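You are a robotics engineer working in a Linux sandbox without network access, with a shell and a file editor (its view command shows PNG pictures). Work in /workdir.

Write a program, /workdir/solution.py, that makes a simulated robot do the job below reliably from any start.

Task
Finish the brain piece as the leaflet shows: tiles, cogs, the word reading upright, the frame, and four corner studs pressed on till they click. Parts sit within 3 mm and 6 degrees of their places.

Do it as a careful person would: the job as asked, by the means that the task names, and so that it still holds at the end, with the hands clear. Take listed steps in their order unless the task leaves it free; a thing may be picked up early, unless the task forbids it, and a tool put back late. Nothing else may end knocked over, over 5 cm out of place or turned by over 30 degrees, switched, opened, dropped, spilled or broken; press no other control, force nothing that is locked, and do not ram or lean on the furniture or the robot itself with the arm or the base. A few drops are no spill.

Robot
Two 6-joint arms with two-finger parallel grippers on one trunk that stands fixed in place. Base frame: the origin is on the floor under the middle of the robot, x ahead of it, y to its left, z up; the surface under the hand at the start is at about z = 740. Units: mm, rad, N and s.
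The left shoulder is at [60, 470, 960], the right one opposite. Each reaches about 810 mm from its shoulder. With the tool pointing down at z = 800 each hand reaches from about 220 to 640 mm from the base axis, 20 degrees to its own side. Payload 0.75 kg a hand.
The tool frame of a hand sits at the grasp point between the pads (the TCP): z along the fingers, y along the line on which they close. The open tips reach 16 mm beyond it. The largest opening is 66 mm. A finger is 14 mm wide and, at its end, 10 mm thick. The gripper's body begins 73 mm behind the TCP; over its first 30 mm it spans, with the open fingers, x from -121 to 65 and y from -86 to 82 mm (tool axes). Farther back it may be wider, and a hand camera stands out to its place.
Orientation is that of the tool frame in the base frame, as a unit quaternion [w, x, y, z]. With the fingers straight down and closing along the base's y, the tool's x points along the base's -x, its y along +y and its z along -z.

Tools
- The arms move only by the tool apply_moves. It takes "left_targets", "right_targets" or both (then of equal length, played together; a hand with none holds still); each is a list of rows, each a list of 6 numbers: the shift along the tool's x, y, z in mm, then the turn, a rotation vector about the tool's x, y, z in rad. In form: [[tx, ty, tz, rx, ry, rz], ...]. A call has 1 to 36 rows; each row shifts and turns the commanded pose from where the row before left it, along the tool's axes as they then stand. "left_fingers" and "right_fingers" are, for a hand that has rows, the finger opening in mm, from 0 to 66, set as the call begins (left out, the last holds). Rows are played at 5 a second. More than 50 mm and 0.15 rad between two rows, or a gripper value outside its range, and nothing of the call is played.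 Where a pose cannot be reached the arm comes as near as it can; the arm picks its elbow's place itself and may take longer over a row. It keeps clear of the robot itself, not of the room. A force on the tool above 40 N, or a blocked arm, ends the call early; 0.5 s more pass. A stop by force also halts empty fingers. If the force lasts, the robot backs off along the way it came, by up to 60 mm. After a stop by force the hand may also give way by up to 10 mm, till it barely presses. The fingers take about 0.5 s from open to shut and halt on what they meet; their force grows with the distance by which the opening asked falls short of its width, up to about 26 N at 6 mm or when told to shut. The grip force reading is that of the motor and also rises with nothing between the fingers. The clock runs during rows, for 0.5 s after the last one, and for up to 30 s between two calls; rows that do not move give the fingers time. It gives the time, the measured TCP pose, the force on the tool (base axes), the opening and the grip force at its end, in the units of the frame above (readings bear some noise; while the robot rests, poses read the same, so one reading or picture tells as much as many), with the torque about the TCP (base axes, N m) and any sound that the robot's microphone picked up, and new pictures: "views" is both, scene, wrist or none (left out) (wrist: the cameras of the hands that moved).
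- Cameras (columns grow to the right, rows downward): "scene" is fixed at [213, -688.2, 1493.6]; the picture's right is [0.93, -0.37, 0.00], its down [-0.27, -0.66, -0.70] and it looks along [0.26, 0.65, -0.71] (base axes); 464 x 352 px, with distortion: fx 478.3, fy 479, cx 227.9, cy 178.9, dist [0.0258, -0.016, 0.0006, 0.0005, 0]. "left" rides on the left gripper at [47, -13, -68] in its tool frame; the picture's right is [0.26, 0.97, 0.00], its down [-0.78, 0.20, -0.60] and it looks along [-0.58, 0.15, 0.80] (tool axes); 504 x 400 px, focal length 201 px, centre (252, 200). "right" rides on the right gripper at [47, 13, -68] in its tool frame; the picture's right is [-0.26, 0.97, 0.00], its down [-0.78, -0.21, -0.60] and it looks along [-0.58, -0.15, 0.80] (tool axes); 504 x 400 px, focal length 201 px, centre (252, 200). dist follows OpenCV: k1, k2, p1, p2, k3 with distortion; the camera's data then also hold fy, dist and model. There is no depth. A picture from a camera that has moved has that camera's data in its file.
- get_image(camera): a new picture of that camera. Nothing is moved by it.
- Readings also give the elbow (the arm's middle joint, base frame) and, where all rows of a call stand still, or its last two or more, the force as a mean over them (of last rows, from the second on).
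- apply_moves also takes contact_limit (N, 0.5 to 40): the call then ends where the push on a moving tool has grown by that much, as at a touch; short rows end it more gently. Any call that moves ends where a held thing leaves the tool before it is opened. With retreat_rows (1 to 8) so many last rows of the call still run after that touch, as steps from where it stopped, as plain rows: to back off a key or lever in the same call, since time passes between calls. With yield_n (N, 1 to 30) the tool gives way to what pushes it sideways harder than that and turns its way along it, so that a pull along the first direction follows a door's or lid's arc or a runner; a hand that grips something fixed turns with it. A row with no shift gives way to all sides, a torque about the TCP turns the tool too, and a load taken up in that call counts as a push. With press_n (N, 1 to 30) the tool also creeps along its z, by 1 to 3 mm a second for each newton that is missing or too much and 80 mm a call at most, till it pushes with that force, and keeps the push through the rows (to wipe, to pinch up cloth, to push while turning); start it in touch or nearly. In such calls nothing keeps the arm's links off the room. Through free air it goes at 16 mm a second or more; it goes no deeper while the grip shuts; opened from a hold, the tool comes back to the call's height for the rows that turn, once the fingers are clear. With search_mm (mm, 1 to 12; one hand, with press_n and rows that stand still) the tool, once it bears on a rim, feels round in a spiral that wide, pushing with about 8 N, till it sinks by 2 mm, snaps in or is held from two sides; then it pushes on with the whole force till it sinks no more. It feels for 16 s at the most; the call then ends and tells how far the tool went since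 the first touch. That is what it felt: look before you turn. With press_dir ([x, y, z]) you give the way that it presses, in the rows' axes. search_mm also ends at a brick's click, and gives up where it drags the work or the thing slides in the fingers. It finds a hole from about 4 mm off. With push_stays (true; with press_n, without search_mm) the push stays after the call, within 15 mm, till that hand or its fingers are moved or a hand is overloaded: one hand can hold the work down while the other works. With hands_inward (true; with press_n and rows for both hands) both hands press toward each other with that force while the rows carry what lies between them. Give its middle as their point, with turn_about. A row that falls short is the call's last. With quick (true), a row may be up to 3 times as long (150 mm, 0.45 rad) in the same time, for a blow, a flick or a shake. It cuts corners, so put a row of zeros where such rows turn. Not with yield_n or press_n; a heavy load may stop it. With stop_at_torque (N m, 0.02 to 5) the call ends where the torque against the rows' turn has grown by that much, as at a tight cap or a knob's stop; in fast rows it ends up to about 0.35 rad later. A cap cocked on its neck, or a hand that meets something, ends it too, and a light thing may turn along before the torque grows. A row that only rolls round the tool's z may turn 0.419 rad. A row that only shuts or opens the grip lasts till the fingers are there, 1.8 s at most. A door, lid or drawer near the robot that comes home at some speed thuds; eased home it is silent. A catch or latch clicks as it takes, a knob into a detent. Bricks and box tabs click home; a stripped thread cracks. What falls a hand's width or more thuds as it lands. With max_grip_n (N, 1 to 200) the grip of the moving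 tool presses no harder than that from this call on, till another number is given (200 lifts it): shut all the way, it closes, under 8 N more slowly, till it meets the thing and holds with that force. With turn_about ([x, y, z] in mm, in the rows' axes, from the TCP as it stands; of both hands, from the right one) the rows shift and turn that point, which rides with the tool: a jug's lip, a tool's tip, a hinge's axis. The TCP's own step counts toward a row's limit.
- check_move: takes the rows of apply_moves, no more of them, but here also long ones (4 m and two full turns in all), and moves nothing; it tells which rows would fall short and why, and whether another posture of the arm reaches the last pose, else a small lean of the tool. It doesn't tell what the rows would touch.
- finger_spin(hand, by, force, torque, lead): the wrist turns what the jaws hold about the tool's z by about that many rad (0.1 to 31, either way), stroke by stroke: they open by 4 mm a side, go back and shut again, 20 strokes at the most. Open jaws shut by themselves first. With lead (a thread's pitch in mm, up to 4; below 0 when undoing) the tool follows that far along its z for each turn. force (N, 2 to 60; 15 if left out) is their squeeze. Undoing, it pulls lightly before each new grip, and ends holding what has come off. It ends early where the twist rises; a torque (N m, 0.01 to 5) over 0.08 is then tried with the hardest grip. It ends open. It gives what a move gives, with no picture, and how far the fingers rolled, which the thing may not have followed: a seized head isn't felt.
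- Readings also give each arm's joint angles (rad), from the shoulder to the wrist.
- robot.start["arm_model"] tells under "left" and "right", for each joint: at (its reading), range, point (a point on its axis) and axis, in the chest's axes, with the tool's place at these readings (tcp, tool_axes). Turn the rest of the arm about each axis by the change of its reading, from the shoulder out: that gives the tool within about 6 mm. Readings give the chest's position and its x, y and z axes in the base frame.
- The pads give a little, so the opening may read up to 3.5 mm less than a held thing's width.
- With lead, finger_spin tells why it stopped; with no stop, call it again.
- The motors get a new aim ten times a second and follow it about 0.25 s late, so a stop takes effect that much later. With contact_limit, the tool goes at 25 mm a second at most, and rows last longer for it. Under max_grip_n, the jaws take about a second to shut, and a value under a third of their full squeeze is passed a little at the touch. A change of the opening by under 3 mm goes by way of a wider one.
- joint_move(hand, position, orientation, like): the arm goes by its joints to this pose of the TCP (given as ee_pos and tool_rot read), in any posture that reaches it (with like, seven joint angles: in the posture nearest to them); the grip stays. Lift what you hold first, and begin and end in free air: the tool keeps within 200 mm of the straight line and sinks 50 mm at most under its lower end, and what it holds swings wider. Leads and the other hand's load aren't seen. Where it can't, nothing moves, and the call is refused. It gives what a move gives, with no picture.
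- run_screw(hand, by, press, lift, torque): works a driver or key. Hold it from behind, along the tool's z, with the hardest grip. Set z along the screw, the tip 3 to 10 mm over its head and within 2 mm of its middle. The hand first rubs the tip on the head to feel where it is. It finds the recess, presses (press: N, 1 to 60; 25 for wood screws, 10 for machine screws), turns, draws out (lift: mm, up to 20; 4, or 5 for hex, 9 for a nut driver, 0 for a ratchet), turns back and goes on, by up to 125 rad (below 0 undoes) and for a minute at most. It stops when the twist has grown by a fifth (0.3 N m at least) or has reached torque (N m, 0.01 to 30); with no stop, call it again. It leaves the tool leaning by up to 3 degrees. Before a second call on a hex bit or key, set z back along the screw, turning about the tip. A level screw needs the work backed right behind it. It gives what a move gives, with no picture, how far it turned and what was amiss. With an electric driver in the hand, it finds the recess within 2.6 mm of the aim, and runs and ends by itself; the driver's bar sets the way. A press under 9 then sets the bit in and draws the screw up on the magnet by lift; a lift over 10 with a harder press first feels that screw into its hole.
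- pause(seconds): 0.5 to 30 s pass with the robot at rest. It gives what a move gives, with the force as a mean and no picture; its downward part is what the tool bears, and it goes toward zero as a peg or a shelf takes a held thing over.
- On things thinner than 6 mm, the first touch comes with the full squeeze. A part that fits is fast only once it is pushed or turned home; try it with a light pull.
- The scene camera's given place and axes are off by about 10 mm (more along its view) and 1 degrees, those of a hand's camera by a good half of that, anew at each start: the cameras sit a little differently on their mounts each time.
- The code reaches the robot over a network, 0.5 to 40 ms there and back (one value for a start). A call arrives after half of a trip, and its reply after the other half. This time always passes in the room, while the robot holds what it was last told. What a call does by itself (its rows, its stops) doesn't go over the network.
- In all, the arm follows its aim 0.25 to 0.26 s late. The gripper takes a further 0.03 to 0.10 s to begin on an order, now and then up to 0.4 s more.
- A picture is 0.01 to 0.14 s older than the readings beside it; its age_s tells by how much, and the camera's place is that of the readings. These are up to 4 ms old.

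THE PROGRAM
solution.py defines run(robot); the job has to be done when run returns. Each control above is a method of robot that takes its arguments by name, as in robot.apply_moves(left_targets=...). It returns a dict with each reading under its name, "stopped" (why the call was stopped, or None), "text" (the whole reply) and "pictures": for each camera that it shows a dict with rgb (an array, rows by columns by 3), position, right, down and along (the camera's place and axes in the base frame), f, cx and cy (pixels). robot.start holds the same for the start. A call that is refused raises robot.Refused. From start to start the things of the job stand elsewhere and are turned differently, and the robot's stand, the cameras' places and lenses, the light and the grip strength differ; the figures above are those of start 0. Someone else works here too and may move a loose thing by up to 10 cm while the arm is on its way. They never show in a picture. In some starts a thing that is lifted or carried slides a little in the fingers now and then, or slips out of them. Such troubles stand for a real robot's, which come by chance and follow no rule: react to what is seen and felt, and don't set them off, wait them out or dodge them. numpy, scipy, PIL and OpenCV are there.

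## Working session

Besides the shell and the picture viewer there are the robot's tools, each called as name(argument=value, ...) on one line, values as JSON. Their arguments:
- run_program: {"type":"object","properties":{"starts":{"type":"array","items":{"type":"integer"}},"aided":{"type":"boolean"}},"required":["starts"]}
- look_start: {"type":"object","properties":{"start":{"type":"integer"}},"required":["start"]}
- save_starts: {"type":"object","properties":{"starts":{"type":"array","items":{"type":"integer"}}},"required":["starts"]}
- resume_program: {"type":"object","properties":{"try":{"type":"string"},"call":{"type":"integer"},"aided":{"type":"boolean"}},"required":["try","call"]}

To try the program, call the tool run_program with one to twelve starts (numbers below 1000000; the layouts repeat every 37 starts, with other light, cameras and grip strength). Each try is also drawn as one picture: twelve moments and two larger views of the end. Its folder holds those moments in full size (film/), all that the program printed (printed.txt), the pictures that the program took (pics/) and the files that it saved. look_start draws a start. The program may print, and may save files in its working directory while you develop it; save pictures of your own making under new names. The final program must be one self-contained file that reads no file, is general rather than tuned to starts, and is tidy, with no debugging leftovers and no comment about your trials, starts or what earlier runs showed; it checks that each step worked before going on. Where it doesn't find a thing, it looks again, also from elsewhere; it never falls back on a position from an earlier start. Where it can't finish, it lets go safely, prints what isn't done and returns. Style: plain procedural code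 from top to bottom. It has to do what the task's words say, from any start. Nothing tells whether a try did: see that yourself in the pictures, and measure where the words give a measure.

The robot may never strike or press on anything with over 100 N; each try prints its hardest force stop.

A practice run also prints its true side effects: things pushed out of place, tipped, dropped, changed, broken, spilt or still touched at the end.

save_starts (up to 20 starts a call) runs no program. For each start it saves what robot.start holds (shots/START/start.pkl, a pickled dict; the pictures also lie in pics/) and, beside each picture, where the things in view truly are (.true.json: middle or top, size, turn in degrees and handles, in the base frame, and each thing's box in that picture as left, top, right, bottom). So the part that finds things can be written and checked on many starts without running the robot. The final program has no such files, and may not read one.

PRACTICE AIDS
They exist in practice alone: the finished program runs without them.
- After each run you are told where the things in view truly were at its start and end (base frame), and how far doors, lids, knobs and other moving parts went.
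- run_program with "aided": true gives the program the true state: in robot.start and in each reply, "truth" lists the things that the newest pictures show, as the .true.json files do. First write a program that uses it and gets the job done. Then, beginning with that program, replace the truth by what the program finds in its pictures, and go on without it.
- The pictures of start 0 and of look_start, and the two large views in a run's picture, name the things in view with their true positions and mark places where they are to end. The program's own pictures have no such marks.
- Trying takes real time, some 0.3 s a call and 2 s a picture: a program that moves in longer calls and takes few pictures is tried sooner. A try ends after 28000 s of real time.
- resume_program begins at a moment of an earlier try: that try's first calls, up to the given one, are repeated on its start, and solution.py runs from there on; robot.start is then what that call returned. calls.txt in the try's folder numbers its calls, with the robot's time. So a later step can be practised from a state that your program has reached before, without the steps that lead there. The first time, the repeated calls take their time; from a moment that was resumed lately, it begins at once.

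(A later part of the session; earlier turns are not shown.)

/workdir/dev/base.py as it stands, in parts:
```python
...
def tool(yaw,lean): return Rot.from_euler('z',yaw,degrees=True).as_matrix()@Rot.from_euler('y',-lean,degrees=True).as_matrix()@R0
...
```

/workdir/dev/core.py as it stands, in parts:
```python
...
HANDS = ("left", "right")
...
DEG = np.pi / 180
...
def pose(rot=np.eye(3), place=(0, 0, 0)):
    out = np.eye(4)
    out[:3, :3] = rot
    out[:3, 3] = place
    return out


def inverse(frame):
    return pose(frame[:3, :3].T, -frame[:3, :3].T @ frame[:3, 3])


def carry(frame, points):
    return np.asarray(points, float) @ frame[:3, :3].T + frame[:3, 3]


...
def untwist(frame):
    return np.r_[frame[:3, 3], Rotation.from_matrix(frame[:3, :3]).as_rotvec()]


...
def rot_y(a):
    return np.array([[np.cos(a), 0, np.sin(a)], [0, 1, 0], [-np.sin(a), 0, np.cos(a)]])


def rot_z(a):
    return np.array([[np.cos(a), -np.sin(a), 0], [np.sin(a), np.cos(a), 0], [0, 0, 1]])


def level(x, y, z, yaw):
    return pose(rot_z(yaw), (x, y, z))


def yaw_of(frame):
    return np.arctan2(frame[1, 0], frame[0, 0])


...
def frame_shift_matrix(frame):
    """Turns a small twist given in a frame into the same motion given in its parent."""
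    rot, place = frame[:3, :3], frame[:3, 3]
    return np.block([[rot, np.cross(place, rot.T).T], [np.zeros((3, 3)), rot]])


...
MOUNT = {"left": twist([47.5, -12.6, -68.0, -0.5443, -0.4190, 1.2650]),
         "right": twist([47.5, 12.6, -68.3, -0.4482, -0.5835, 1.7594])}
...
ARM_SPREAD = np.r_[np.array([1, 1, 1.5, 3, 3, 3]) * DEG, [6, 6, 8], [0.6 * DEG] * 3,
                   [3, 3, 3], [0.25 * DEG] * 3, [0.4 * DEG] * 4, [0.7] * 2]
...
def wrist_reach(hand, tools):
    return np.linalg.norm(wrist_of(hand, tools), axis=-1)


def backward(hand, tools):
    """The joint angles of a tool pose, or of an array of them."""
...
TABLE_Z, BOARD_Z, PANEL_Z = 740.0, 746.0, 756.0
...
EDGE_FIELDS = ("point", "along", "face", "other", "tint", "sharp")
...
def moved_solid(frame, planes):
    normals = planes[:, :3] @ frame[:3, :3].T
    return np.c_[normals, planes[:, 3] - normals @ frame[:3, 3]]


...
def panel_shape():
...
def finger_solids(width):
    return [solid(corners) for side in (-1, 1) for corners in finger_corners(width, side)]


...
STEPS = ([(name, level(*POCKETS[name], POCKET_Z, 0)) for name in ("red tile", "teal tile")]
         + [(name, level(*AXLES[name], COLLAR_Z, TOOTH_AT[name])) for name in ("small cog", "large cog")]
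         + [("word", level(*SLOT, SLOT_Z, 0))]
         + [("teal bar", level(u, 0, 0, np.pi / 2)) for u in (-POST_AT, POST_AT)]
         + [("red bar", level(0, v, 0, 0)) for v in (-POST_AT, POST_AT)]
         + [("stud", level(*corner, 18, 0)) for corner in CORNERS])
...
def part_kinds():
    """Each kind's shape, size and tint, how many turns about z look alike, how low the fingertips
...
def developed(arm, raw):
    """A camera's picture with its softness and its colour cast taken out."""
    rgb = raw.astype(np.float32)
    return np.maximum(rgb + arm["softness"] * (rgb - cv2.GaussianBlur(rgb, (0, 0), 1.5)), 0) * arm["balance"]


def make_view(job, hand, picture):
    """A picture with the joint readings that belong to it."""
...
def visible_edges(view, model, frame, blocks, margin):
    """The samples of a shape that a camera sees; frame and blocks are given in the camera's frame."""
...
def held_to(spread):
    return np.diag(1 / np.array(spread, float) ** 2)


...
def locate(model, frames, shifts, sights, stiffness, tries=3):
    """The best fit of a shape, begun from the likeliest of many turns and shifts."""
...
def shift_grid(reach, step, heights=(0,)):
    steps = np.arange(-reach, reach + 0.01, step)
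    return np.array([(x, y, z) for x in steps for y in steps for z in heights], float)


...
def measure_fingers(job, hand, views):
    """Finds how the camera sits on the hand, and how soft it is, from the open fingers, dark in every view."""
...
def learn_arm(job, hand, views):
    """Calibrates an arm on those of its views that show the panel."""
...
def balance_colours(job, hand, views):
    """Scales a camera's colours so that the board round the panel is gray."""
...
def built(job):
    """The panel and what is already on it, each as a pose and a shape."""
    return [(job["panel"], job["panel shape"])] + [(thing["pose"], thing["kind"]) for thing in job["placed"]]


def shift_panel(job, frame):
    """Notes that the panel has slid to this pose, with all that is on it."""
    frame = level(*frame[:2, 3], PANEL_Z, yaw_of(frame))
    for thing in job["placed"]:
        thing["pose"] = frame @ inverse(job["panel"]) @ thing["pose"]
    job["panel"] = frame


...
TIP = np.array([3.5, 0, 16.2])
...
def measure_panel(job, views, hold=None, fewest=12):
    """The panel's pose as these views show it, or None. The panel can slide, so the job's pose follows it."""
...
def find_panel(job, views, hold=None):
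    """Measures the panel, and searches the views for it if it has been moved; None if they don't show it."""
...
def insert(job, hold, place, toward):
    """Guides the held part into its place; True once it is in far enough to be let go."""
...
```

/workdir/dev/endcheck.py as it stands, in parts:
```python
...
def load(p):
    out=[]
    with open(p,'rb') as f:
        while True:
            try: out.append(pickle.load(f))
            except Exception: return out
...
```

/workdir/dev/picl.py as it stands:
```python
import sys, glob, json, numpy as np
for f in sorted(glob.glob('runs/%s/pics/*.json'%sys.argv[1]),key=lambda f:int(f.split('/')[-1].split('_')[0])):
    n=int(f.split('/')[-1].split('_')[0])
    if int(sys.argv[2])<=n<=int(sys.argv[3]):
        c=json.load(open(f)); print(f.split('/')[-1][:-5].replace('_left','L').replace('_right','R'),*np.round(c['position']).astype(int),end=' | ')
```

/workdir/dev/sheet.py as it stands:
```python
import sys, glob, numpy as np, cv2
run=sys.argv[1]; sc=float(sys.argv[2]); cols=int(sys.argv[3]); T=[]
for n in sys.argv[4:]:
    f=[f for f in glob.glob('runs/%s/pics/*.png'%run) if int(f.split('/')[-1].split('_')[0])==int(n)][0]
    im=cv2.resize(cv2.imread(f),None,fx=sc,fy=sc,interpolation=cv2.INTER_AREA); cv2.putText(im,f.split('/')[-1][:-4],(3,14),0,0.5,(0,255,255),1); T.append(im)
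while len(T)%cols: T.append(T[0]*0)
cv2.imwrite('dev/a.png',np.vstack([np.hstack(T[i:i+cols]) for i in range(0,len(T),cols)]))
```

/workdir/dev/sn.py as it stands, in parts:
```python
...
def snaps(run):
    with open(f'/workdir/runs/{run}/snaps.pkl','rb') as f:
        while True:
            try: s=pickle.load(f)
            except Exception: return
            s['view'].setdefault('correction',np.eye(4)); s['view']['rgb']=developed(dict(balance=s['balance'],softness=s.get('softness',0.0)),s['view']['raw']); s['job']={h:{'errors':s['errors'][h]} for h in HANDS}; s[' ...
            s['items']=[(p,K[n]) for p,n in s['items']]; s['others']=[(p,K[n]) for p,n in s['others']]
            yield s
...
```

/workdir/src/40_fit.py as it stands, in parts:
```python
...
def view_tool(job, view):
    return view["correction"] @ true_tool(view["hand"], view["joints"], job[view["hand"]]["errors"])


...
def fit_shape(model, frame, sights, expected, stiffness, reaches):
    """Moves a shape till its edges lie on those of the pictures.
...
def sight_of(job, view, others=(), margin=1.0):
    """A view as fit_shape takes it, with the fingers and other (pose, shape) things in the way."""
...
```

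```bash
cd /workdir; python3 - <<'E'
import glob, json, numpy as np, sys
sys.path.insert(0,'dev')
from core import *
import cv2
for run in ('039_start1030',):
    out=[]; last=None
    for f in sorted(glob.glob('runs/%s/pics/*.json'%run),key=lambda f:int(f.split('/')[-1].split('_')[0])):
        if 'scene' in f: continue
        n=int(f.split('/')[-1].split('_')[0]); h='left' if 'left' in f else 'right'; c=json.load(open(f))
        cam=pose(Rotation.from_matrix(np.array([c['right'],c['down'],c['along']]).T).as_matrix(),c['position']); tool=cam@inverse(MOUNT[h]); t=carry(tool,TIP)
        if t[2]<800 and n>60:
            if last is None or last[0]!=h or np.linalg.norm(t[:2]-last[1][:2])>12: out.append('\n%s (%d %d) lean %d reach %d:'%(h[0],t[0],t[1],np.degrees(np.arccos(-tool[2,2])),wrist_reach(h,tool)))
            out.append('%d/%d'%(n,t[2]-700)); last=(h,t)
    print(*out)
E
```

```text
r (430 -161) lean 2 reach 493: 68/67 73/64 
l (515 291) lean 30 reach 570: 84/96 85/69 96/73 
l (427 -95) lean 29 reach 584: 98/94 99/93 101/95 115/69 117/69 120/69 122/63 
r (387 -329) lean 0 reach 360: 135/68 145/84 
r (335 -138) lean 2 reach 443: 159/72 164/65 
l (396 313) lean 38 reach 481: 176/92 177/62 187/74 
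l (339 -180) lean 39 reach 576: 188/97 189/99 201/77 203/72 211/66 
r (431 31) lean 15 reach 568: 228/73 235/77 
r (411 -196) lean 15 reach 499: 239/93 240/95 253/62 
l (412 142) lean 11 reach 454: 265/73 275/86 
l (303 -81) lean 9 reach 576: 290/82 292/76 301/62 304/61 
l (427 199) lean 1 reach 457: 319/70 329/85 
l (362 113) lean 1 reach 467: 330/73 
r (362 20) lean 5 reach 561: 345/71 353/75 
r (478 -192) lean 2 reach 501: 368/80 379/59 
r (613 -415) lean 1 reach 557: 389/70 398/80 
r (370 -227) lean 0 reach 396: 413/75 421/60 
r (446 -461) lean 1 reach 383: 430/73 441/83 
r (347 -54) lean 0 reach 508: 454/77 457/77 460/76 464/77 468/77 471/76 484/76 487/76 492/76 494/76 496/76 499/75 512/76 515/75 520/76 524/75 527/75 530/75 
r (386 0) lean 2 reach 581: 533/65 547/73 556/84 
r (340 -55) lean 5 reach 491: 569/79 573/79 575/79 578/79 580/78 584/78 599/78 601/78 604/78 607/78 609/78 612/78 625/78 628/78 631/78 635/78 638/77 642/77 
r (382 -1) lean 5 reach 559: 646/69 657/73 664/86 
r (339 -58) lean 1 reach 497: 676/79 681/79 683/79 686/79 689/78 692/79 706/79 708/79 710/78 712/78 715/78 717/78 731/78 733/78 735/78 738/78 741/78 744/77 
r (380 -1) lean 0 reach 571: 747/69 760/75 771/85 
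r (341 -56) lean 10 reach 478: 786/81 790/81 794/81 797/81 800/81 802/80 816/81 818/81 820/81 823/81 826/80 829/80 845/80 848/80 851/80 853/80 855/80 857/80 
r (361 19) lean 7 reach 554: 860/69 878/75 887/85 
r (331 -57) lean 5 reach 484: 899/79 901/78 905/78 908/78 912/78 915/78 930/78 934/78 937/78 941/78 944/78 947/78 961/78 964/78 968/78 971/78 974/78 976/77 
r (361 10) lean 2 reach 561: 979/70 997/71 1006/87 
r (334 -58) lean 5 reach 486: 1018/79 1021/79 1025/79 1028/79 1033/79 1035/79 1049/79 1051/79 1054/79 1056/78 1060/78 1062/78 1076/78 1079/78 1084/78 1087/78 1091/78 1093/77 
r (371 0) lean 3 reach 561: 1096/69 
r (398 0) lean 6 reach 567: 1108/73 1117/86 
r (360 -55) lean 9 reach 493: 1132/81 1135/81 1137/81 1139/81 1141/75 1144/73 1147/73 1149/73 1154/73 1158/73 1161/72 1176/76 1180/73 1183/73 1185/73 1188/72 1191/72 1196/72 
r (346 -55) lean 1 reach 505: 1203/92 
r (346 -36) lean 0 reach 522: 1226/77 1235/64 1237/63 
r (300 37) lean 1 reach 568: 1245/94 1246/66 1255/78 
r (304 -264) lean 0 reach 323: 1257/61 1268/94 1269/64 1279/80 
r (303 -210) lean 1 reach 365: 1292/80 
l (299 140) lean 5 reach 392: 1302/95 1303/63 1312/77 
l (310 -39) lean 5 reach 554: 1323/81 1325/77 
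r (570 -242) lean 8 reach 531: 1334/90 1335/69 1346/74 
r (479 -217) lean 9 reach 458: 1359/79 
r (550 -119) lean 9 reach 573: 1367/99 1368/70 1378/76 
r (487 -40) lean 9 reach 573: 1391/85 1393/79
```

```bash
cd /workdir; python3 dev/sheet.py 039_start1030 0.85 3 454 468 573 1137 1141 1161
```

```text
(no output)
```

View /workdir/dev/a.png

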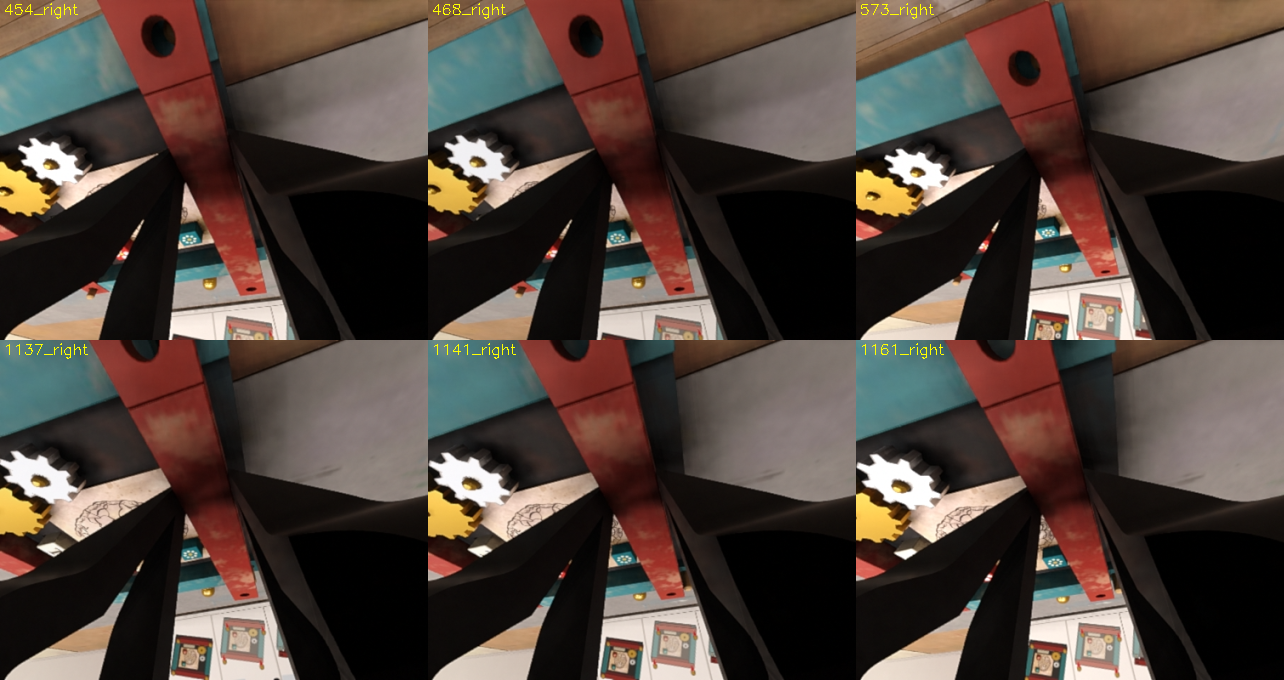

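```bash
cd /workdir; python3 dev/picl.py 039_start1030 395 570 | sed 's/ | /\n/g' | awk '$4>0' | tr '\n' ';'; echo; python3 dev/sheet.py 039_start1030 0.85 3 421 424 425 442 1226 1235 2>&1 | tail -1
```

```text
398R 596 -456 866;399R 326 -216 892;413R 326 -215 860;421R 327 -214 845;425R 334 -260 1000;426R 426 -250 1000;427R 423 -468 988;428R 485 -535 988;429R 422 -423 888;430R 421 -422 857;441R 421 -421 867;442R 302 -41 885;454R 304 -40 862;457R 304 -40 861;460R 304 -40 861;464R 305 -40 861;468R 306 -39 861;471R 306 -40 861;474R 303 -43 890;484R 303 -42 861;487R 304 -40 861;492R 304 -40 861;494R 304 -40 861;496R 305 -40 861;499R 306 -41 861;502R 304 -43 887;512R 304 -42 861;515R 305 -42 861;520R 304 -38 861;524R 304 -38 861;527R 306 -39 861;530R 306 -40 861;533R 346 16 851;543R 359 -92 967;544R 447 -106 965;546R 329 16 884;547R 331 16 853;556R 330 14 864;557R 288 -42 886;569R 289 -40 859;
IndexError: list index out of range
```

```bash
cd /workdir; cat > dev/off.py <<'E'
import sys, glob, json, numpy as np, cv2
sys.path.insert(0,'dev')
from core import *
np.set_printoptions(suppress=True,precision=1)
run='039_start1030'; K=part_kinds(); P=panel_shape()
def load(n):
    f=[f for f in glob.glob('runs/%s/pics/*.json'%run) if int(f.split('/')[-1].split('_')[0])==n][0]
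    c=json.load(open(f)); rgb=cv2.imread(f[:-4]+'png')[...,::-1].astype('f')
    cam=pose(Rotation.from_matrix(np.array([c['right'],c['down'],c['along']]).T).as_matrix(),c['position'])
    return {'rgb':rgb,'f':c['f'],'centre':np.array([c['cx'],c['cy']])-0.5},cam
def joined(items):
    out={k:[] for k in EDGE_FIELDS}; sol=[]
    for fr,m in items:
        out['point'].append(carry(fr,m['point']))
        for k in('along','face','other'): out[k].append(m[k]@fr[:3,:3].T)
        for k in('tint','sharp'): out[k].append(m[k])
        sol+=[moved_solid(fr,p) for p in m['solids']]
    return dict({k:np.concatenate(v) for k,v in out.items()},solids=sol)
W=joined([(np.eye(4),P)]+[(pl,K[n]) for n,pl in STEPS[:8]])
def draw(im,view,cam,model,fr,blocks,col):
    e=visible_edges(view,model,inverse(cam)@fr,blocks,1)
    for p in e['pixel']: cv2.circle(im,tuple(np.round(p*1.25).astype(int)),1,col,-1)
T=[]
for n in map(int,sys.argv[1:]):
    view,cam=load(n); tool=cam@inverse(MOUNT['right']); tip=carry(tool,TIP)
    blocks=[moved_solid(inverse(MOUNT['right']),p) for p in finger_solids(23.)]
    best=None
    for off in (36,44,52):
        f=locate(K['red bar'],[level(tip[0]+off,tip[1],tip[2]-7,a*DEG) for a in range(-9,6,2)],shift_grid(12,1.5,(-4,0,4)),[(view,cam,blocks,4)],held_to([10,10,3,3*DEG,3*DEG,5*DEG]))
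        if best is None or f['match']>best['match']: best=f
    bar=best['pose']; b2=blocks+[moved_solid(inverse(cam)@bar,p) for p in K['red bar']['solids']]
    pf=locate(W,[level(*(bar[:2,3]-rot_z(a)[:2,:2]@[0,88]),PANEL_Z,a) for a in yaw_of(bar)+np.arange(-6,7,1.5)*DEG],shift_grid(21,1.5,(-6,-3,0,3,6)),[(view,cam,b2,4)],held_to([10,10,6,3*DEG,3*DEG,5*DEG]),6)
    o=untwist(inverse(pf['pose']@STEPS[8][1])@bar)
    print(n,'bar %.2f whole %.2f n %d'%(best['match'],pf['match'],pf['count']),'panel',pf['pose'][:3,3],'%.1f'%(yaw_of(pf['pose'])/DEG),'bar off',o[:3],o[3:]/DEG)
    im=cv2.resize(np.uint8(view['rgb'][...,::-1]),None,fx=1.25,fy=1.25); draw(im,view,cam,K['red bar'],bar,blocks,(0,255,255)); draw(im,view,cam,W,pf['pose'],b2,(0,255,0)); cv2.putText(im,str(n),(3,14),0,.5,(0,255,255)); T.append(im)
cv2.imwrite('dev/a.png',np.vstack([np.hstack(T[i:i+2]) for i in range(0,4,2)]))
E
python3 dev/off.py 442 454 1137 1203 557 569 676 786 899 1018 1226
```

```text
442 bar 0.47 whole 0.79 n 98 panel [ 384.3 -143.4  769.5] -1.3 bar off [-1.9 -5.3 35.3] [ 1.7  4.9 -1.6]
454 bar 0.32 whole 0.82 n 68 panel [ 383.5 -142.6  769.2] -1.3 bar off [-0.4 -6.2 10.5] [ 2.4  3.9 -3. ]
1137 bar 0.69 whole 0.52 n 98 panel [ 384.5 -139.6  766.3] -3.3 bar off [10.3 -8.5 17.6] [3.7 0.5 0.5]
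1203 bar 0.78 whole 0.41 n 145 panel [ 386.3 -134.3  761.1] -3.0 bar off [  1.8 -13.6  13.9] [-2.4 -4.  -0.6]
557 bar 0.53 whole 0.66 n 122 panel [ 383.9 -141.8  769.4] -1.3 bar off [-0.4 -8.4 39. ] [ 1.6  3.5 -1.4]
569 bar 0.51 whole 0.65 n 81 panel [ 382.8 -140.9  768.3] -1.4 bar off [-0.6 -7.8 13.4] [ 3.   3.4 -1.8]
676 bar 0.45 whole 0.76 n 91 panel [ 383.9 -141.   769.6] -1.4 bar off [-0.8 -9.7 13. ] [2.1 3.7 0. ]
786 bar 0.66 whole 0.63 n 83 panel [ 382.1 -139.7  768.2] -1.9 bar off [ 0.6 -8.6 16.4] [ 3.   1.2 -0.4]
899 bar 0.40 whole 0.55 n 100 panel [ 383.3 -145.   766.4] -1.6 bar off [-0.7 -6.9 13.4] [ 0.8  2.5 -1.6]
1018 bar 0.38 whole 0.56 n 100 panel [ 384.  -146.7  762.1] -2.4 bar off [-1.1 -5.8 17. ] [ 2.1  1.1 -1.5]
1226 bar 0.56 whole 0.65 n 61 panel [ 385.9 -130.8  766.3] -3.4 bar off [-0.5  0.2 15.1] [ 2.6  0.3 -0.7]
```

View /workdir/dev/a.png

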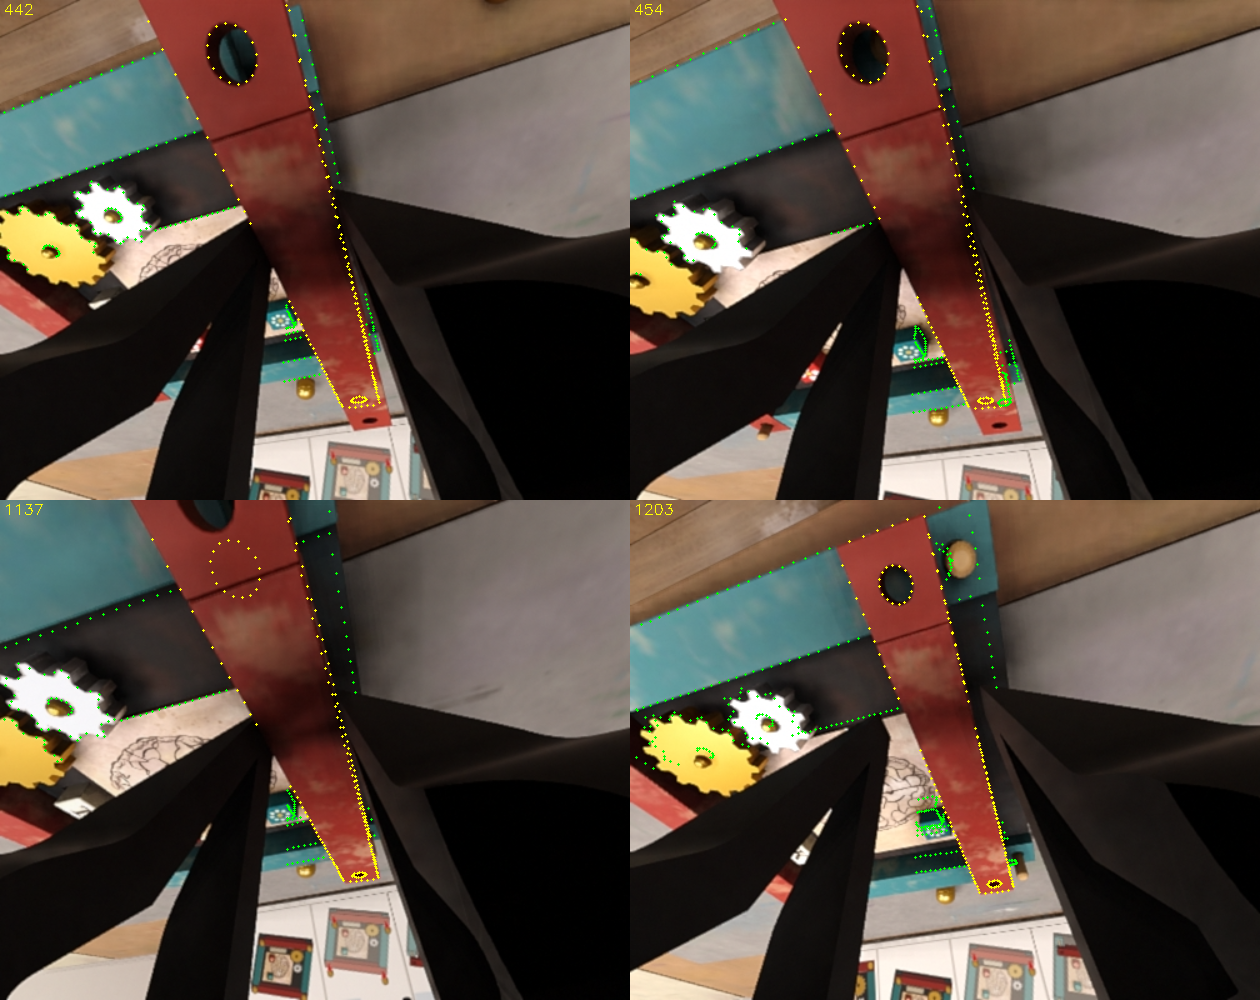

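```bash
cd /workdir; python3 dev/picl.py 039_start1030 1 48; echo; cat > dev/replay.py <<'E'
import sys, glob, json, numpy as np, cv2, pickle
sys.path.insert(0,'dev')
from core import *
np.set_printoptions(suppress=True,precision=1,linewidth=200)
def pics(run):
    return {int(f.split('/')[-1].split('_')[0]):f for f in glob.glob('runs/%s/pics/*.json'%run) if 'scene' not in f}
def view_of(job,f,width=66.):
    hand='left' if 'left' in f else 'right'; c=json.load(open(f)); c['rgb']=cv2.imread(f[:-4]+'png')[...,::-1].copy()
    cam=pose(Rotation.from_matrix(np.array([c['right'],c['down'],c['along']]).T).as_matrix(),c['position'])
    job[hand]['joints']=backward(hand,cam@inverse(MOUNT[hand])); job[hand]['width']=width
    return make_view(job,hand,c)
def calibrated(run):
    P=pics(run); N=[n for n in sorted(P) if n>0]
    job={"panel shape":panel_shape(),"kinds":part_kinds(),"placed":[],"loose":[],"missed":[],"surveys":0,"setbacks":0}
    for h in HANDS: job[h]={"errors":np.zeros(len(ARM_SPREAD)),"softness":0.0,"balance":np.ones(3,np.float32),"keys":[]}
    V={}
    for h,ns in zip(HANDS,(N[:7],N[7:14])):
        V[h]=[view_of(job,P[n]) for n in ns]; job[h]['lens']=V[h][0]; measure_fingers(job,h,V[h]); learn_arm(job,h,[V[h][i] for i in (2,3,1,4,5,0)])
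    for h,ns in zip(HANDS,(N[14:17],N[17:20])):
        learn_arm(job,h,[view_of(job,P[n]) for n in ns if h in P[n]]); balance_colours(job,h,V[h])
    return job,P
if __name__=='__main__':
    job,P=calibrated('039_start1030'); print(job['panel'][:2,3],yaw_of(job['panel'])/DEG,[len(job[h]['keys']) for h in HANDS]); pickle.dump((job,P),open('dev/j1030.pkl','wb'))
E
python3 dev/replay.py
```

```text
006L 276 313 1028 | 007L 289 184 1022 | 009L 373 81 999 | 010L 345 62 966 | 012L 401 53 995 | 013L 457 244 1017 | 014L 434 365 1014 | 017R 275 -314 1028 | 019R 289 -182 1024 | 020R 372 -81 998 | 022R 345 -62 966 | 023R 399 -52 994 | 025R 458 -245 1018 | 026R 433 -366 1013 | 029L 414 36 918 | 031L 311 -18 947 | 034R 322 -128 987 | 035R 333 -175 989 | 037R 372 -203 991 | 040R 288 -279 906 | 042R 330 -360 904 | 043R 308 -355 890 | 045R 309 -354 861 | 
[ 390.8 -136.8] -0.7609935459292937 [4, 5]
```

```bash
cd /workdir; cat > dev/rp2.py <<'E'
import sys; sys.path.insert(0,'dev')
from replay import *
job,P=pickle.load(open('dev/j1030.pkl','rb')); K=job['kinds']
def joined(items):
    out={k:[] for k in EDGE_FIELDS}; sol=[]
    for fr,m in items:
        out['point'].append(carry(fr,m['point']))
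        for k in('along','face','other'): out[k].append(m[k]@fr[:3,:3].T)
        for k in('tint','sharp'): out[k].append(m[k])
        sol+=[moved_solid(fr,p) for p in m['solids']]
    return dict({k:np.concatenate(v) for k,v in out.items()},solids=sol)
W=joined([(np.eye(4),job['panel shape'])]+[(pl,K[n]) for n,pl in STEPS[:8]])
job['placed']=[{'kind':K[n],'pose':job['panel']@pl} for n,pl in STEPS[:7]]
show=lambda p: 'None' if p is None else '%s %.1f'%(p[:3,3],yaw_of(p)/DEG)
print('check views',show(find_panel(job,[view_of(job,P[n]) for n in(425,426)])))
job['placed'].append({'kind':K['red bar'],'pose':job['panel']@STEPS[7][1]})
prior=job['panel']; T=[]
for n in (442,454,474,557,1203):
    v=view_of(job,P[n],23.); tool=view_tool(job,v); tip=carry(tool,TIP)
    s=[sight_of(job,v,(),1.0)]
    f=max((locate(K['red bar'],[level(tip[0]+off,tip[1],tip[2]-7,a*DEG)@pose(rot_y(b*DEG)) for a in range(-7,6,2) for b in(-2,0,2)],shift_grid(6,1.5,(-4,0,4)),s,held_to([10,10,3,3*DEG,3*DEG,5*DEG]),6) for off in(44,52)),key=lambda f:f['match'])
    hold={'hand':'right','kind':K['red bar'],'pose':inverse(tool)@f['pose']}
    shift_panel(job,prior)
    s=[sight_of(job,v,built(job)[1:]+[(f['pose'],K['red bar'])])]; to=frame_shift_matrix(inverse(tool)@prior); st=to.T@held_to([2.0,2.0,1.2]+[0.4*DEG]*3)@to
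    b=fit_shape(job['panel shape'],prior,s,prior,st,(7,5,4,3,2,2))
    got=measure_panel(job,[v],hold)
    s2=[sight_of(job,v,[(f['pose'],K['red bar'])])]
    w=fit_shape(W,prior,s2,prior,st,(7,5,4,3,2,2)); w2=locate(W,[prior@level(0,0,0,t*DEG) for t in np.arange(-9,10,1.5)],shift_grid(24,1.5),s2,st)
    print(n,'bar %.2f'%f['match'],show(f['pose']),'| bare %.2f n %d'%(b['match'],b['count']),show(b['pose']),'->',show(got),'| whole %.2f n %d'%(w['match'],w['count']),show(w['pose']),'| wide %.2f'%w2['match'],show(w2['pose']),'bar off',(inverse(w2['pose']@STEPS[8][1])@f['pose'])[:3,3])
    im=cv2.resize(v['raw'][...,::-1],None,fx=1.25,fy=1.25)
    for m,fr,ss,col in((W,w2['pose'],s2,(0,255,0)),(job['panel shape'],b['pose'],s,(255,0,255))):
        for p in visible_edges(v,m,inverse(ss[0][1])@fr,ss[0][2],1)['pixel']: cv2.circle(im,tuple(np.round(p*1.25).astype(int)),1,col,-1)
    T.append(im)
cv2.imwrite('dev/a.png',np.hstack([T[0],T[3]]))
E
python3 dev/rp2.py
```

```text
check views [ 392.  -140.4  755.9] -0.5
442 bar 0.86 [391.3 -56.1 796.5] -0.5 | bare 0.55 n 32 [ 391.  -139.6  756. ] -0.5 -> [ 390.9 -146.4  756.1] -0.5 | whole 0.76 n 201 [ 391.2 -140.3  756. ] -0.3 | wide 0.77 [ 391.2 -140.4  756. ] -0.4 bar off [-0.5 -4.  41.2]
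454 bar 0.83 [393.2 -56.9 773.6] -1.4 | bare 0.94 n 25 [ 391.2 -139.5  755.6] -0.3 -> [ 391.2 -139.5  755.6] -0.3 | whole 0.77 n 177 [ 391.2 -139.9  756. ] -0.2 | wide 0.77 [ 391.2 -139.9  756. ] -0.2 bar off [ 1.6 -5.1 18.1]
474 bar 0.84 [393.  -58.8 802.6] -1.1 | bare 0.83 n 29 [ 391.2 -139.2  756.2] -0.6 -> [ 391.2 -139.2  756.2] -0.6 | whole 0.76 n 207 [ 391.4 -140.3  756. ] -0.6 | wide 0.76 [ 391.4 -140.3  756. ] -0.6 bar off [ 0.7 -6.7 47.1]
557 bar 0.83 [392.7 -58.1 800.5] -0.6 | bare 0.43 n 37 [ 391.7 -138.7  756.3] -0.7 -> [ 391.6 -146.4  756.3] -0.6 | whole 0.71 n 210 [ 391.5 -139.4  756.6] -0.4 | wide 0.72 [ 391.5 -139.   756.8] -0.1 bar off [ 1.1 -7.3 44. ]
1203 bar 0.54 [384.4 -53.6 779. ] -3.6 | bare 0.78 n 26 [ 395.1 -140.3  756.3] -0.7 -> [ 395.1 -140.3  756.3] -0.7 | whole 0.47 n 210 [ 394.4 -141.2  757.1] -0.9 | wide 0.74 [ 394.9 -127.2  756.7] -2.3 bar off [-13.4 -15.   22.6]
```

View /workdir/dev/a.png

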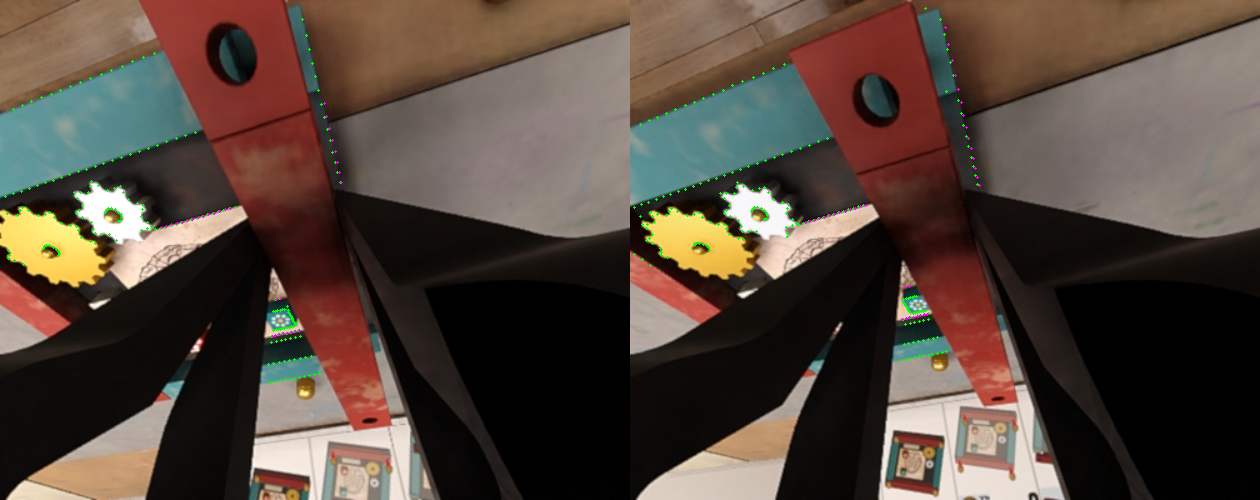

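```bash
cd /workdir; grep -n -A22 "^def measure_panel" src/75_hand.py | grep -E "DBG|shift_panel"; grep -n -A12 "^def look_closely" src/75_hand.py | grep DBG; grep -n "find_panel\|measure_panel\|track_panel" src/*.py | cut -c1-150
cat > dev/pw.py <<'E'
import sys, glob, pickle, time; sys.path.insert(0,'dev')
from core import *
from endcheck import load
np.set_printoptions(suppress=True,precision=1,linewidth=200)
K=part_kinds(); PS=panel_shape()
def joined(items):
    out={k:[] for k in EDGE_FIELDS}; sol=[]
    for fr,m in items:
        out['point'].append(carry(fr,m['point']))
        for k in('along','face','other'): out[k].append(m[k]@fr[:3,:3].T)
        for k in('tint','sharp'): out[k].append(m[k])
        sol+=[moved_solid(fr,p) for p in m['solids']]
    return dict({k:np.concatenate(v) for k,v in out.items()},solids=sol)
WH=[joined([(np.eye(4),PS)]+[(pl,K[n]) for n,pl in STEPS[:i]]) for i in range(14)]
R=[]
for d in sorted(sum([glob.glob('runs/%s_start*'%a) for a in sys.argv[2:]],[])):
    for s in load(d+'/snaps.pkl'):
        if s['tag']!='panel': continue
        v=s['view']; h=v['hand']; job={x:{'errors':s['errors'][x]} for x in HANDS}; v['rgb']=developed({'softness':s['softness'],'balance':s['balance']},v['raw'])
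        oth=[(p,K[n]) for p,n in s['others']]; start=s['panel']
        n=sum(np.linalg.norm((inverse(start)@p)[:3,3]-pl[:3,3])<1 for (p,_),(_,pl) in zip(oth,STEPS))
        held=oth[n:]
        if not held: continue
        to=frame_shift_matrix(inverse(view_tool(job,v))@start); st=to.T@held_to([2.0,2.0,1.2]+[0.4*DEG]*3)@to
        sb=[sight_of(job,v,oth)]; b=fit_shape(PS,start,sb,start,st,(7,5,4,3,2,2)); t=time.time()
        w=fit_shape(WH[n],start,[sight_of(job,v,held)],start,st,(7,5,4,3,2,2)); t=time.time()-t
        r=fit_shape(PS,w['pose'],sb,w['pose'],st*4,(3,2,2))
        at=lambda f: carry(f@STEPS[n][1],[[88,0,0],[-88,0,0]] if 'bar' in STEPS[n][0] else [[0,0,0]])
        dist=lambda f,g: np.linalg.norm((at(f)-at(g))[:,:2],axis=1).max()
        R.append((d[5:],s['call'],n,b['match'],b['count'],w['match'],w['count'],r['match'],dist(b['pose'],w['pose']),dist(b['pose'],r['pose']),dist(s['items'][0][0],r['pose']),dist(start,r['pose']),t))
pickle.dump(R,open(sys.argv[1],'wb'))
E
(python3 dev/pw.py dev/pw1.pkl 036 029 & python3 dev/pw.py dev/pw2.pkl 030 031; wait); cat > dev/pw2.py <<'E'
import pickle, numpy as np
np.set_printoptions(suppress=True,precision=2,linewidth=200)
R=pickle.load(open('dev/pw1.pkl','rb'))+pickle.load(open('dev/pw2.pkl','rb')); A=np.array([r[2:] for r in R]); print(len(A),'time',A[:,-1].mean())
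for name,m in (('tiles',A[:,0]<2),('cogs,word',(A[:,0]>=2)&(A[:,0]<5)),('teal',(A[:,0]>=5)&(A[:,0]<7)),('red',(A[:,0]>=7)&(A[:,0]<9)),('studs',A[:,0]>=9)):
    B=A[m]; p=lambda c,q: np.percentile(B[:,c],q)
    print(name,len(B),'bare m',p(1,[1,10,50]),'n',p(2,[1,10,50]),'whole m',p(3,[1,10,50]),'n',p(4,[1,50]),'|b-w|',p(6,[50,90,99]),'|b-r|',p(7,[50,90,99]))
for r in R:
    if r[10]>1.3 or r[5]<0.6: print(r[0],r[1],'step',r[2],'bare %.2f %d whole %.2f %d ref %.2f | b-w %.1f b-r %.1f used-r %.1f start-r %.1f'%r[3:12])
E
python3 dev/pw2.py
```

```text
273-        note("  panel slid? %.2f -> %.2f" % (fit["match"], slid["match"]))  #DBG
275-    at = carry(inverse(start), view_tool(job, views[-1])[:3, 3])  #DBG
276-    note("  panel %.2f n %d" % (fit["match"], fit["count"]), carry(fit["pose"], at) - carry(job["panel"], at), untwist(inverse(job["panel"]) @ fit["pose"])[3:] / DEG, fit["pose"][:2, 3])  #DBG
277-    snap(job, "panel", views[-1], [(fit["pose"], job["panel shape"])], others)  #DBG
280-    shift_panel(job, fit["pose"])
364-    note("  close %.2f n %d" % (fit["match"], fit["count"]), carry(fit["pose"] @ inverse(hold["panel"]), held_pose(job, hold)[:3, 3]) - held_pose(job, hold)[:3, 3])  #DBG
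src/50_calib.py:123:def track_panel(job, view, start, spread, reaches, others=()):
src/55_survey.py:34:        fit = track_panel(job, view, start, 15, (10, 8, 6, 4, 3, 2, 2))
src/75_hand.py:263:def measure_panel(job, views, hold=None, fewest=12):
src/75_hand.py:284:def find_panel(job, views, hold=None):
src/75_hand.py:286:    before, panel = job["panel"], measure_panel(job, views, hold)
src/75_hand.py:292:        panel = measure_panel(job, views, hold, 80) if score > 0.3 else None
src/75_hand.py:327:            panel = find_panel(job, [move(job, hand, [other], look=True)], hold)
src/75_hand.py:347:        hold["panel"] = measure_panel(job, [view], hold)
src/75_hand.py:363:    fit = track_panel(job, view, hold["panel"], 1.5, (7, 5, 4, 3, 2, 2), others)
src/75_hand.py:441:        fit = track_panel(job, view, job["panel"], 2, (5, 4, 3, 2, 2), built(job)[1:] + [(goal, kind)])
src/75_hand.py:464:        find_panel(job, views)
src/90_main.py:40:        if find_panel(job, pair) is not None:
740 time 0.043563179067663244
tiles 148 bare m [0.5  0.87 0.91] n [ 72.47 104.7  166.  ] whole m [0.43 0.83 0.89] n [ 72.47 194.5 ] |b-w| [0.   0.24 1.32] |b-r| [0.01 0.11 1.02]
cogs,word 162 bare m [0.84 0.88 0.93] n [ 58.   88.1 170. ] whole m [0.7  0.77 0.85] n [ 81.61 248.5 ] |b-w| [0.08 0.3  0.58] |b-r| [0.01 0.07 0.26]
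teal 108 bare m [0.87 0.93 0.98] n [29.28 41.   93.5 ] whole m [0.71 0.75 0.86] n [ 59.64 213.  ] |b-w| [0.36 0.77 1.2 ] |b-r| [0.06 0.42 1.  ]
red 133 bare m [0.86 0.92 0.99] n [14.32 36.2  54.  ] whole m [0.63 0.72 0.78] n [ 95.56 251.  ] |b-w| [0.65 1.28 1.78] |b-r| [0.32 0.81 1.99]
studs 189 bare m [0.82 0.88 0.94] n [16. 35. 70.] whole m [0.62 0.68 0.75] n [104.28 349.  ] |b-w| [0.34 1.17 2.07] |b-r| [0.14 0.42 1.64]
029_start131 663 step 10 bare 0.82 26 whole 0.74 121 ref 0.80 | b-w 1.8 b-r 1.3 used-r 1.3 start-r 1.4
029_start133 448 step 10 bare 0.87 26 whole 0.74 130 ref 0.83 | b-w 2.0 b-r 1.6 used-r 1.6 start-r 1.2
036_start149 443 step 10 bare 0.84 26 whole 0.75 135 ref 0.76 | b-w 2.3 b-r 2.1 used-r 2.1 start-r 1.8
030_start136 480 step 10 bare 0.84 26 whole 0.78 119 ref 0.76 | b-w 1.8 b-r 1.4 used-r 1.4 start-r 0.7
030_start140 336 step 7 bare 0.94 15 whole 0.81 110 ref 0.88 | b-w 1.8 b-r 2.3 used-r 2.3 start-r 1.9
030_start141 428 step 8 bare 1.00 24 whole 0.75 218 ref 1.00 | b-w 1.5 b-r 1.4 used-r 1.4 start-r 1.5
030_start143 101 step 1 bare 0.94 89 whole 0.73 111 ref 0.75 | b-w 1.7 b-r 1.6 used-r 1.6 start-r 1.6
030_start144 486 step 10 bare 0.88 26 whole 0.71 105 ref 0.75 | b-w 2.5 b-r 2.0 used-r 2.0 start-r 0.7
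031_start148 1409 step 8 bare 0.93 84 whole 0.73 398 ref 0.92 | b-w 1.6 b-r 1.4 used-r 1.4 start-r 1.8
031_start149 42 step 0 bare 0.19 256 whole 0.19 256 ref 0.19 | b-w 0.0 b-r 0.0 used-r 0.0 start-r 1.8
031_start149 43 step 0 bare 0.21 250 whole 0.21 250 ref 0.21 | b-w 0.0 b-r 0.2 used-r 0.2 start-r 3.2
031_start151 508 step 9 bare 0.83 26 whole 0.75 132 ref 0.81 | b-w 1.7 b-r 1.4 used-r 1.4 start-r 2.4
```

```bash
cd /workdir && cmp solution.py dev/final_v1.py && echo same && wc -l solution.py src/*.py && python3 dev/lint.py solution.py; ls runs | tail -15
```

```text
same
  2223 solution.py
    95 src/10_geometry.py
   298 src/20_arm.py
   122 src/30_shapes.py
    95 src/35_parts.py
   255 src/40_fit.py
   140 src/50_calib.py
    59 src/55_survey.py
   168 src/60_detect.py
   126 src/65_recognise.py
   323 src/70_plan.py
   467 src/75_hand.py
   126 src/90_main.py
  4497 total
unused top: ['run']
undefined [] u
undefined [] v
undefined [] name
undefined [] corner
undefined [] x
undefined [] y
undefined [] z
dups []
038_start1021
038_start1022
038_start1023
039_start1024
039_start1025
039_start1026
039_start1027
039_start1028
039_start1029
039_start1030
039_start1031
039_start1032
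039_start1033
039_start1034
039_start1035
```

```bash
cd /workdir && python3 dev/ends.py 039 && echo ok
```

```text
ok
```

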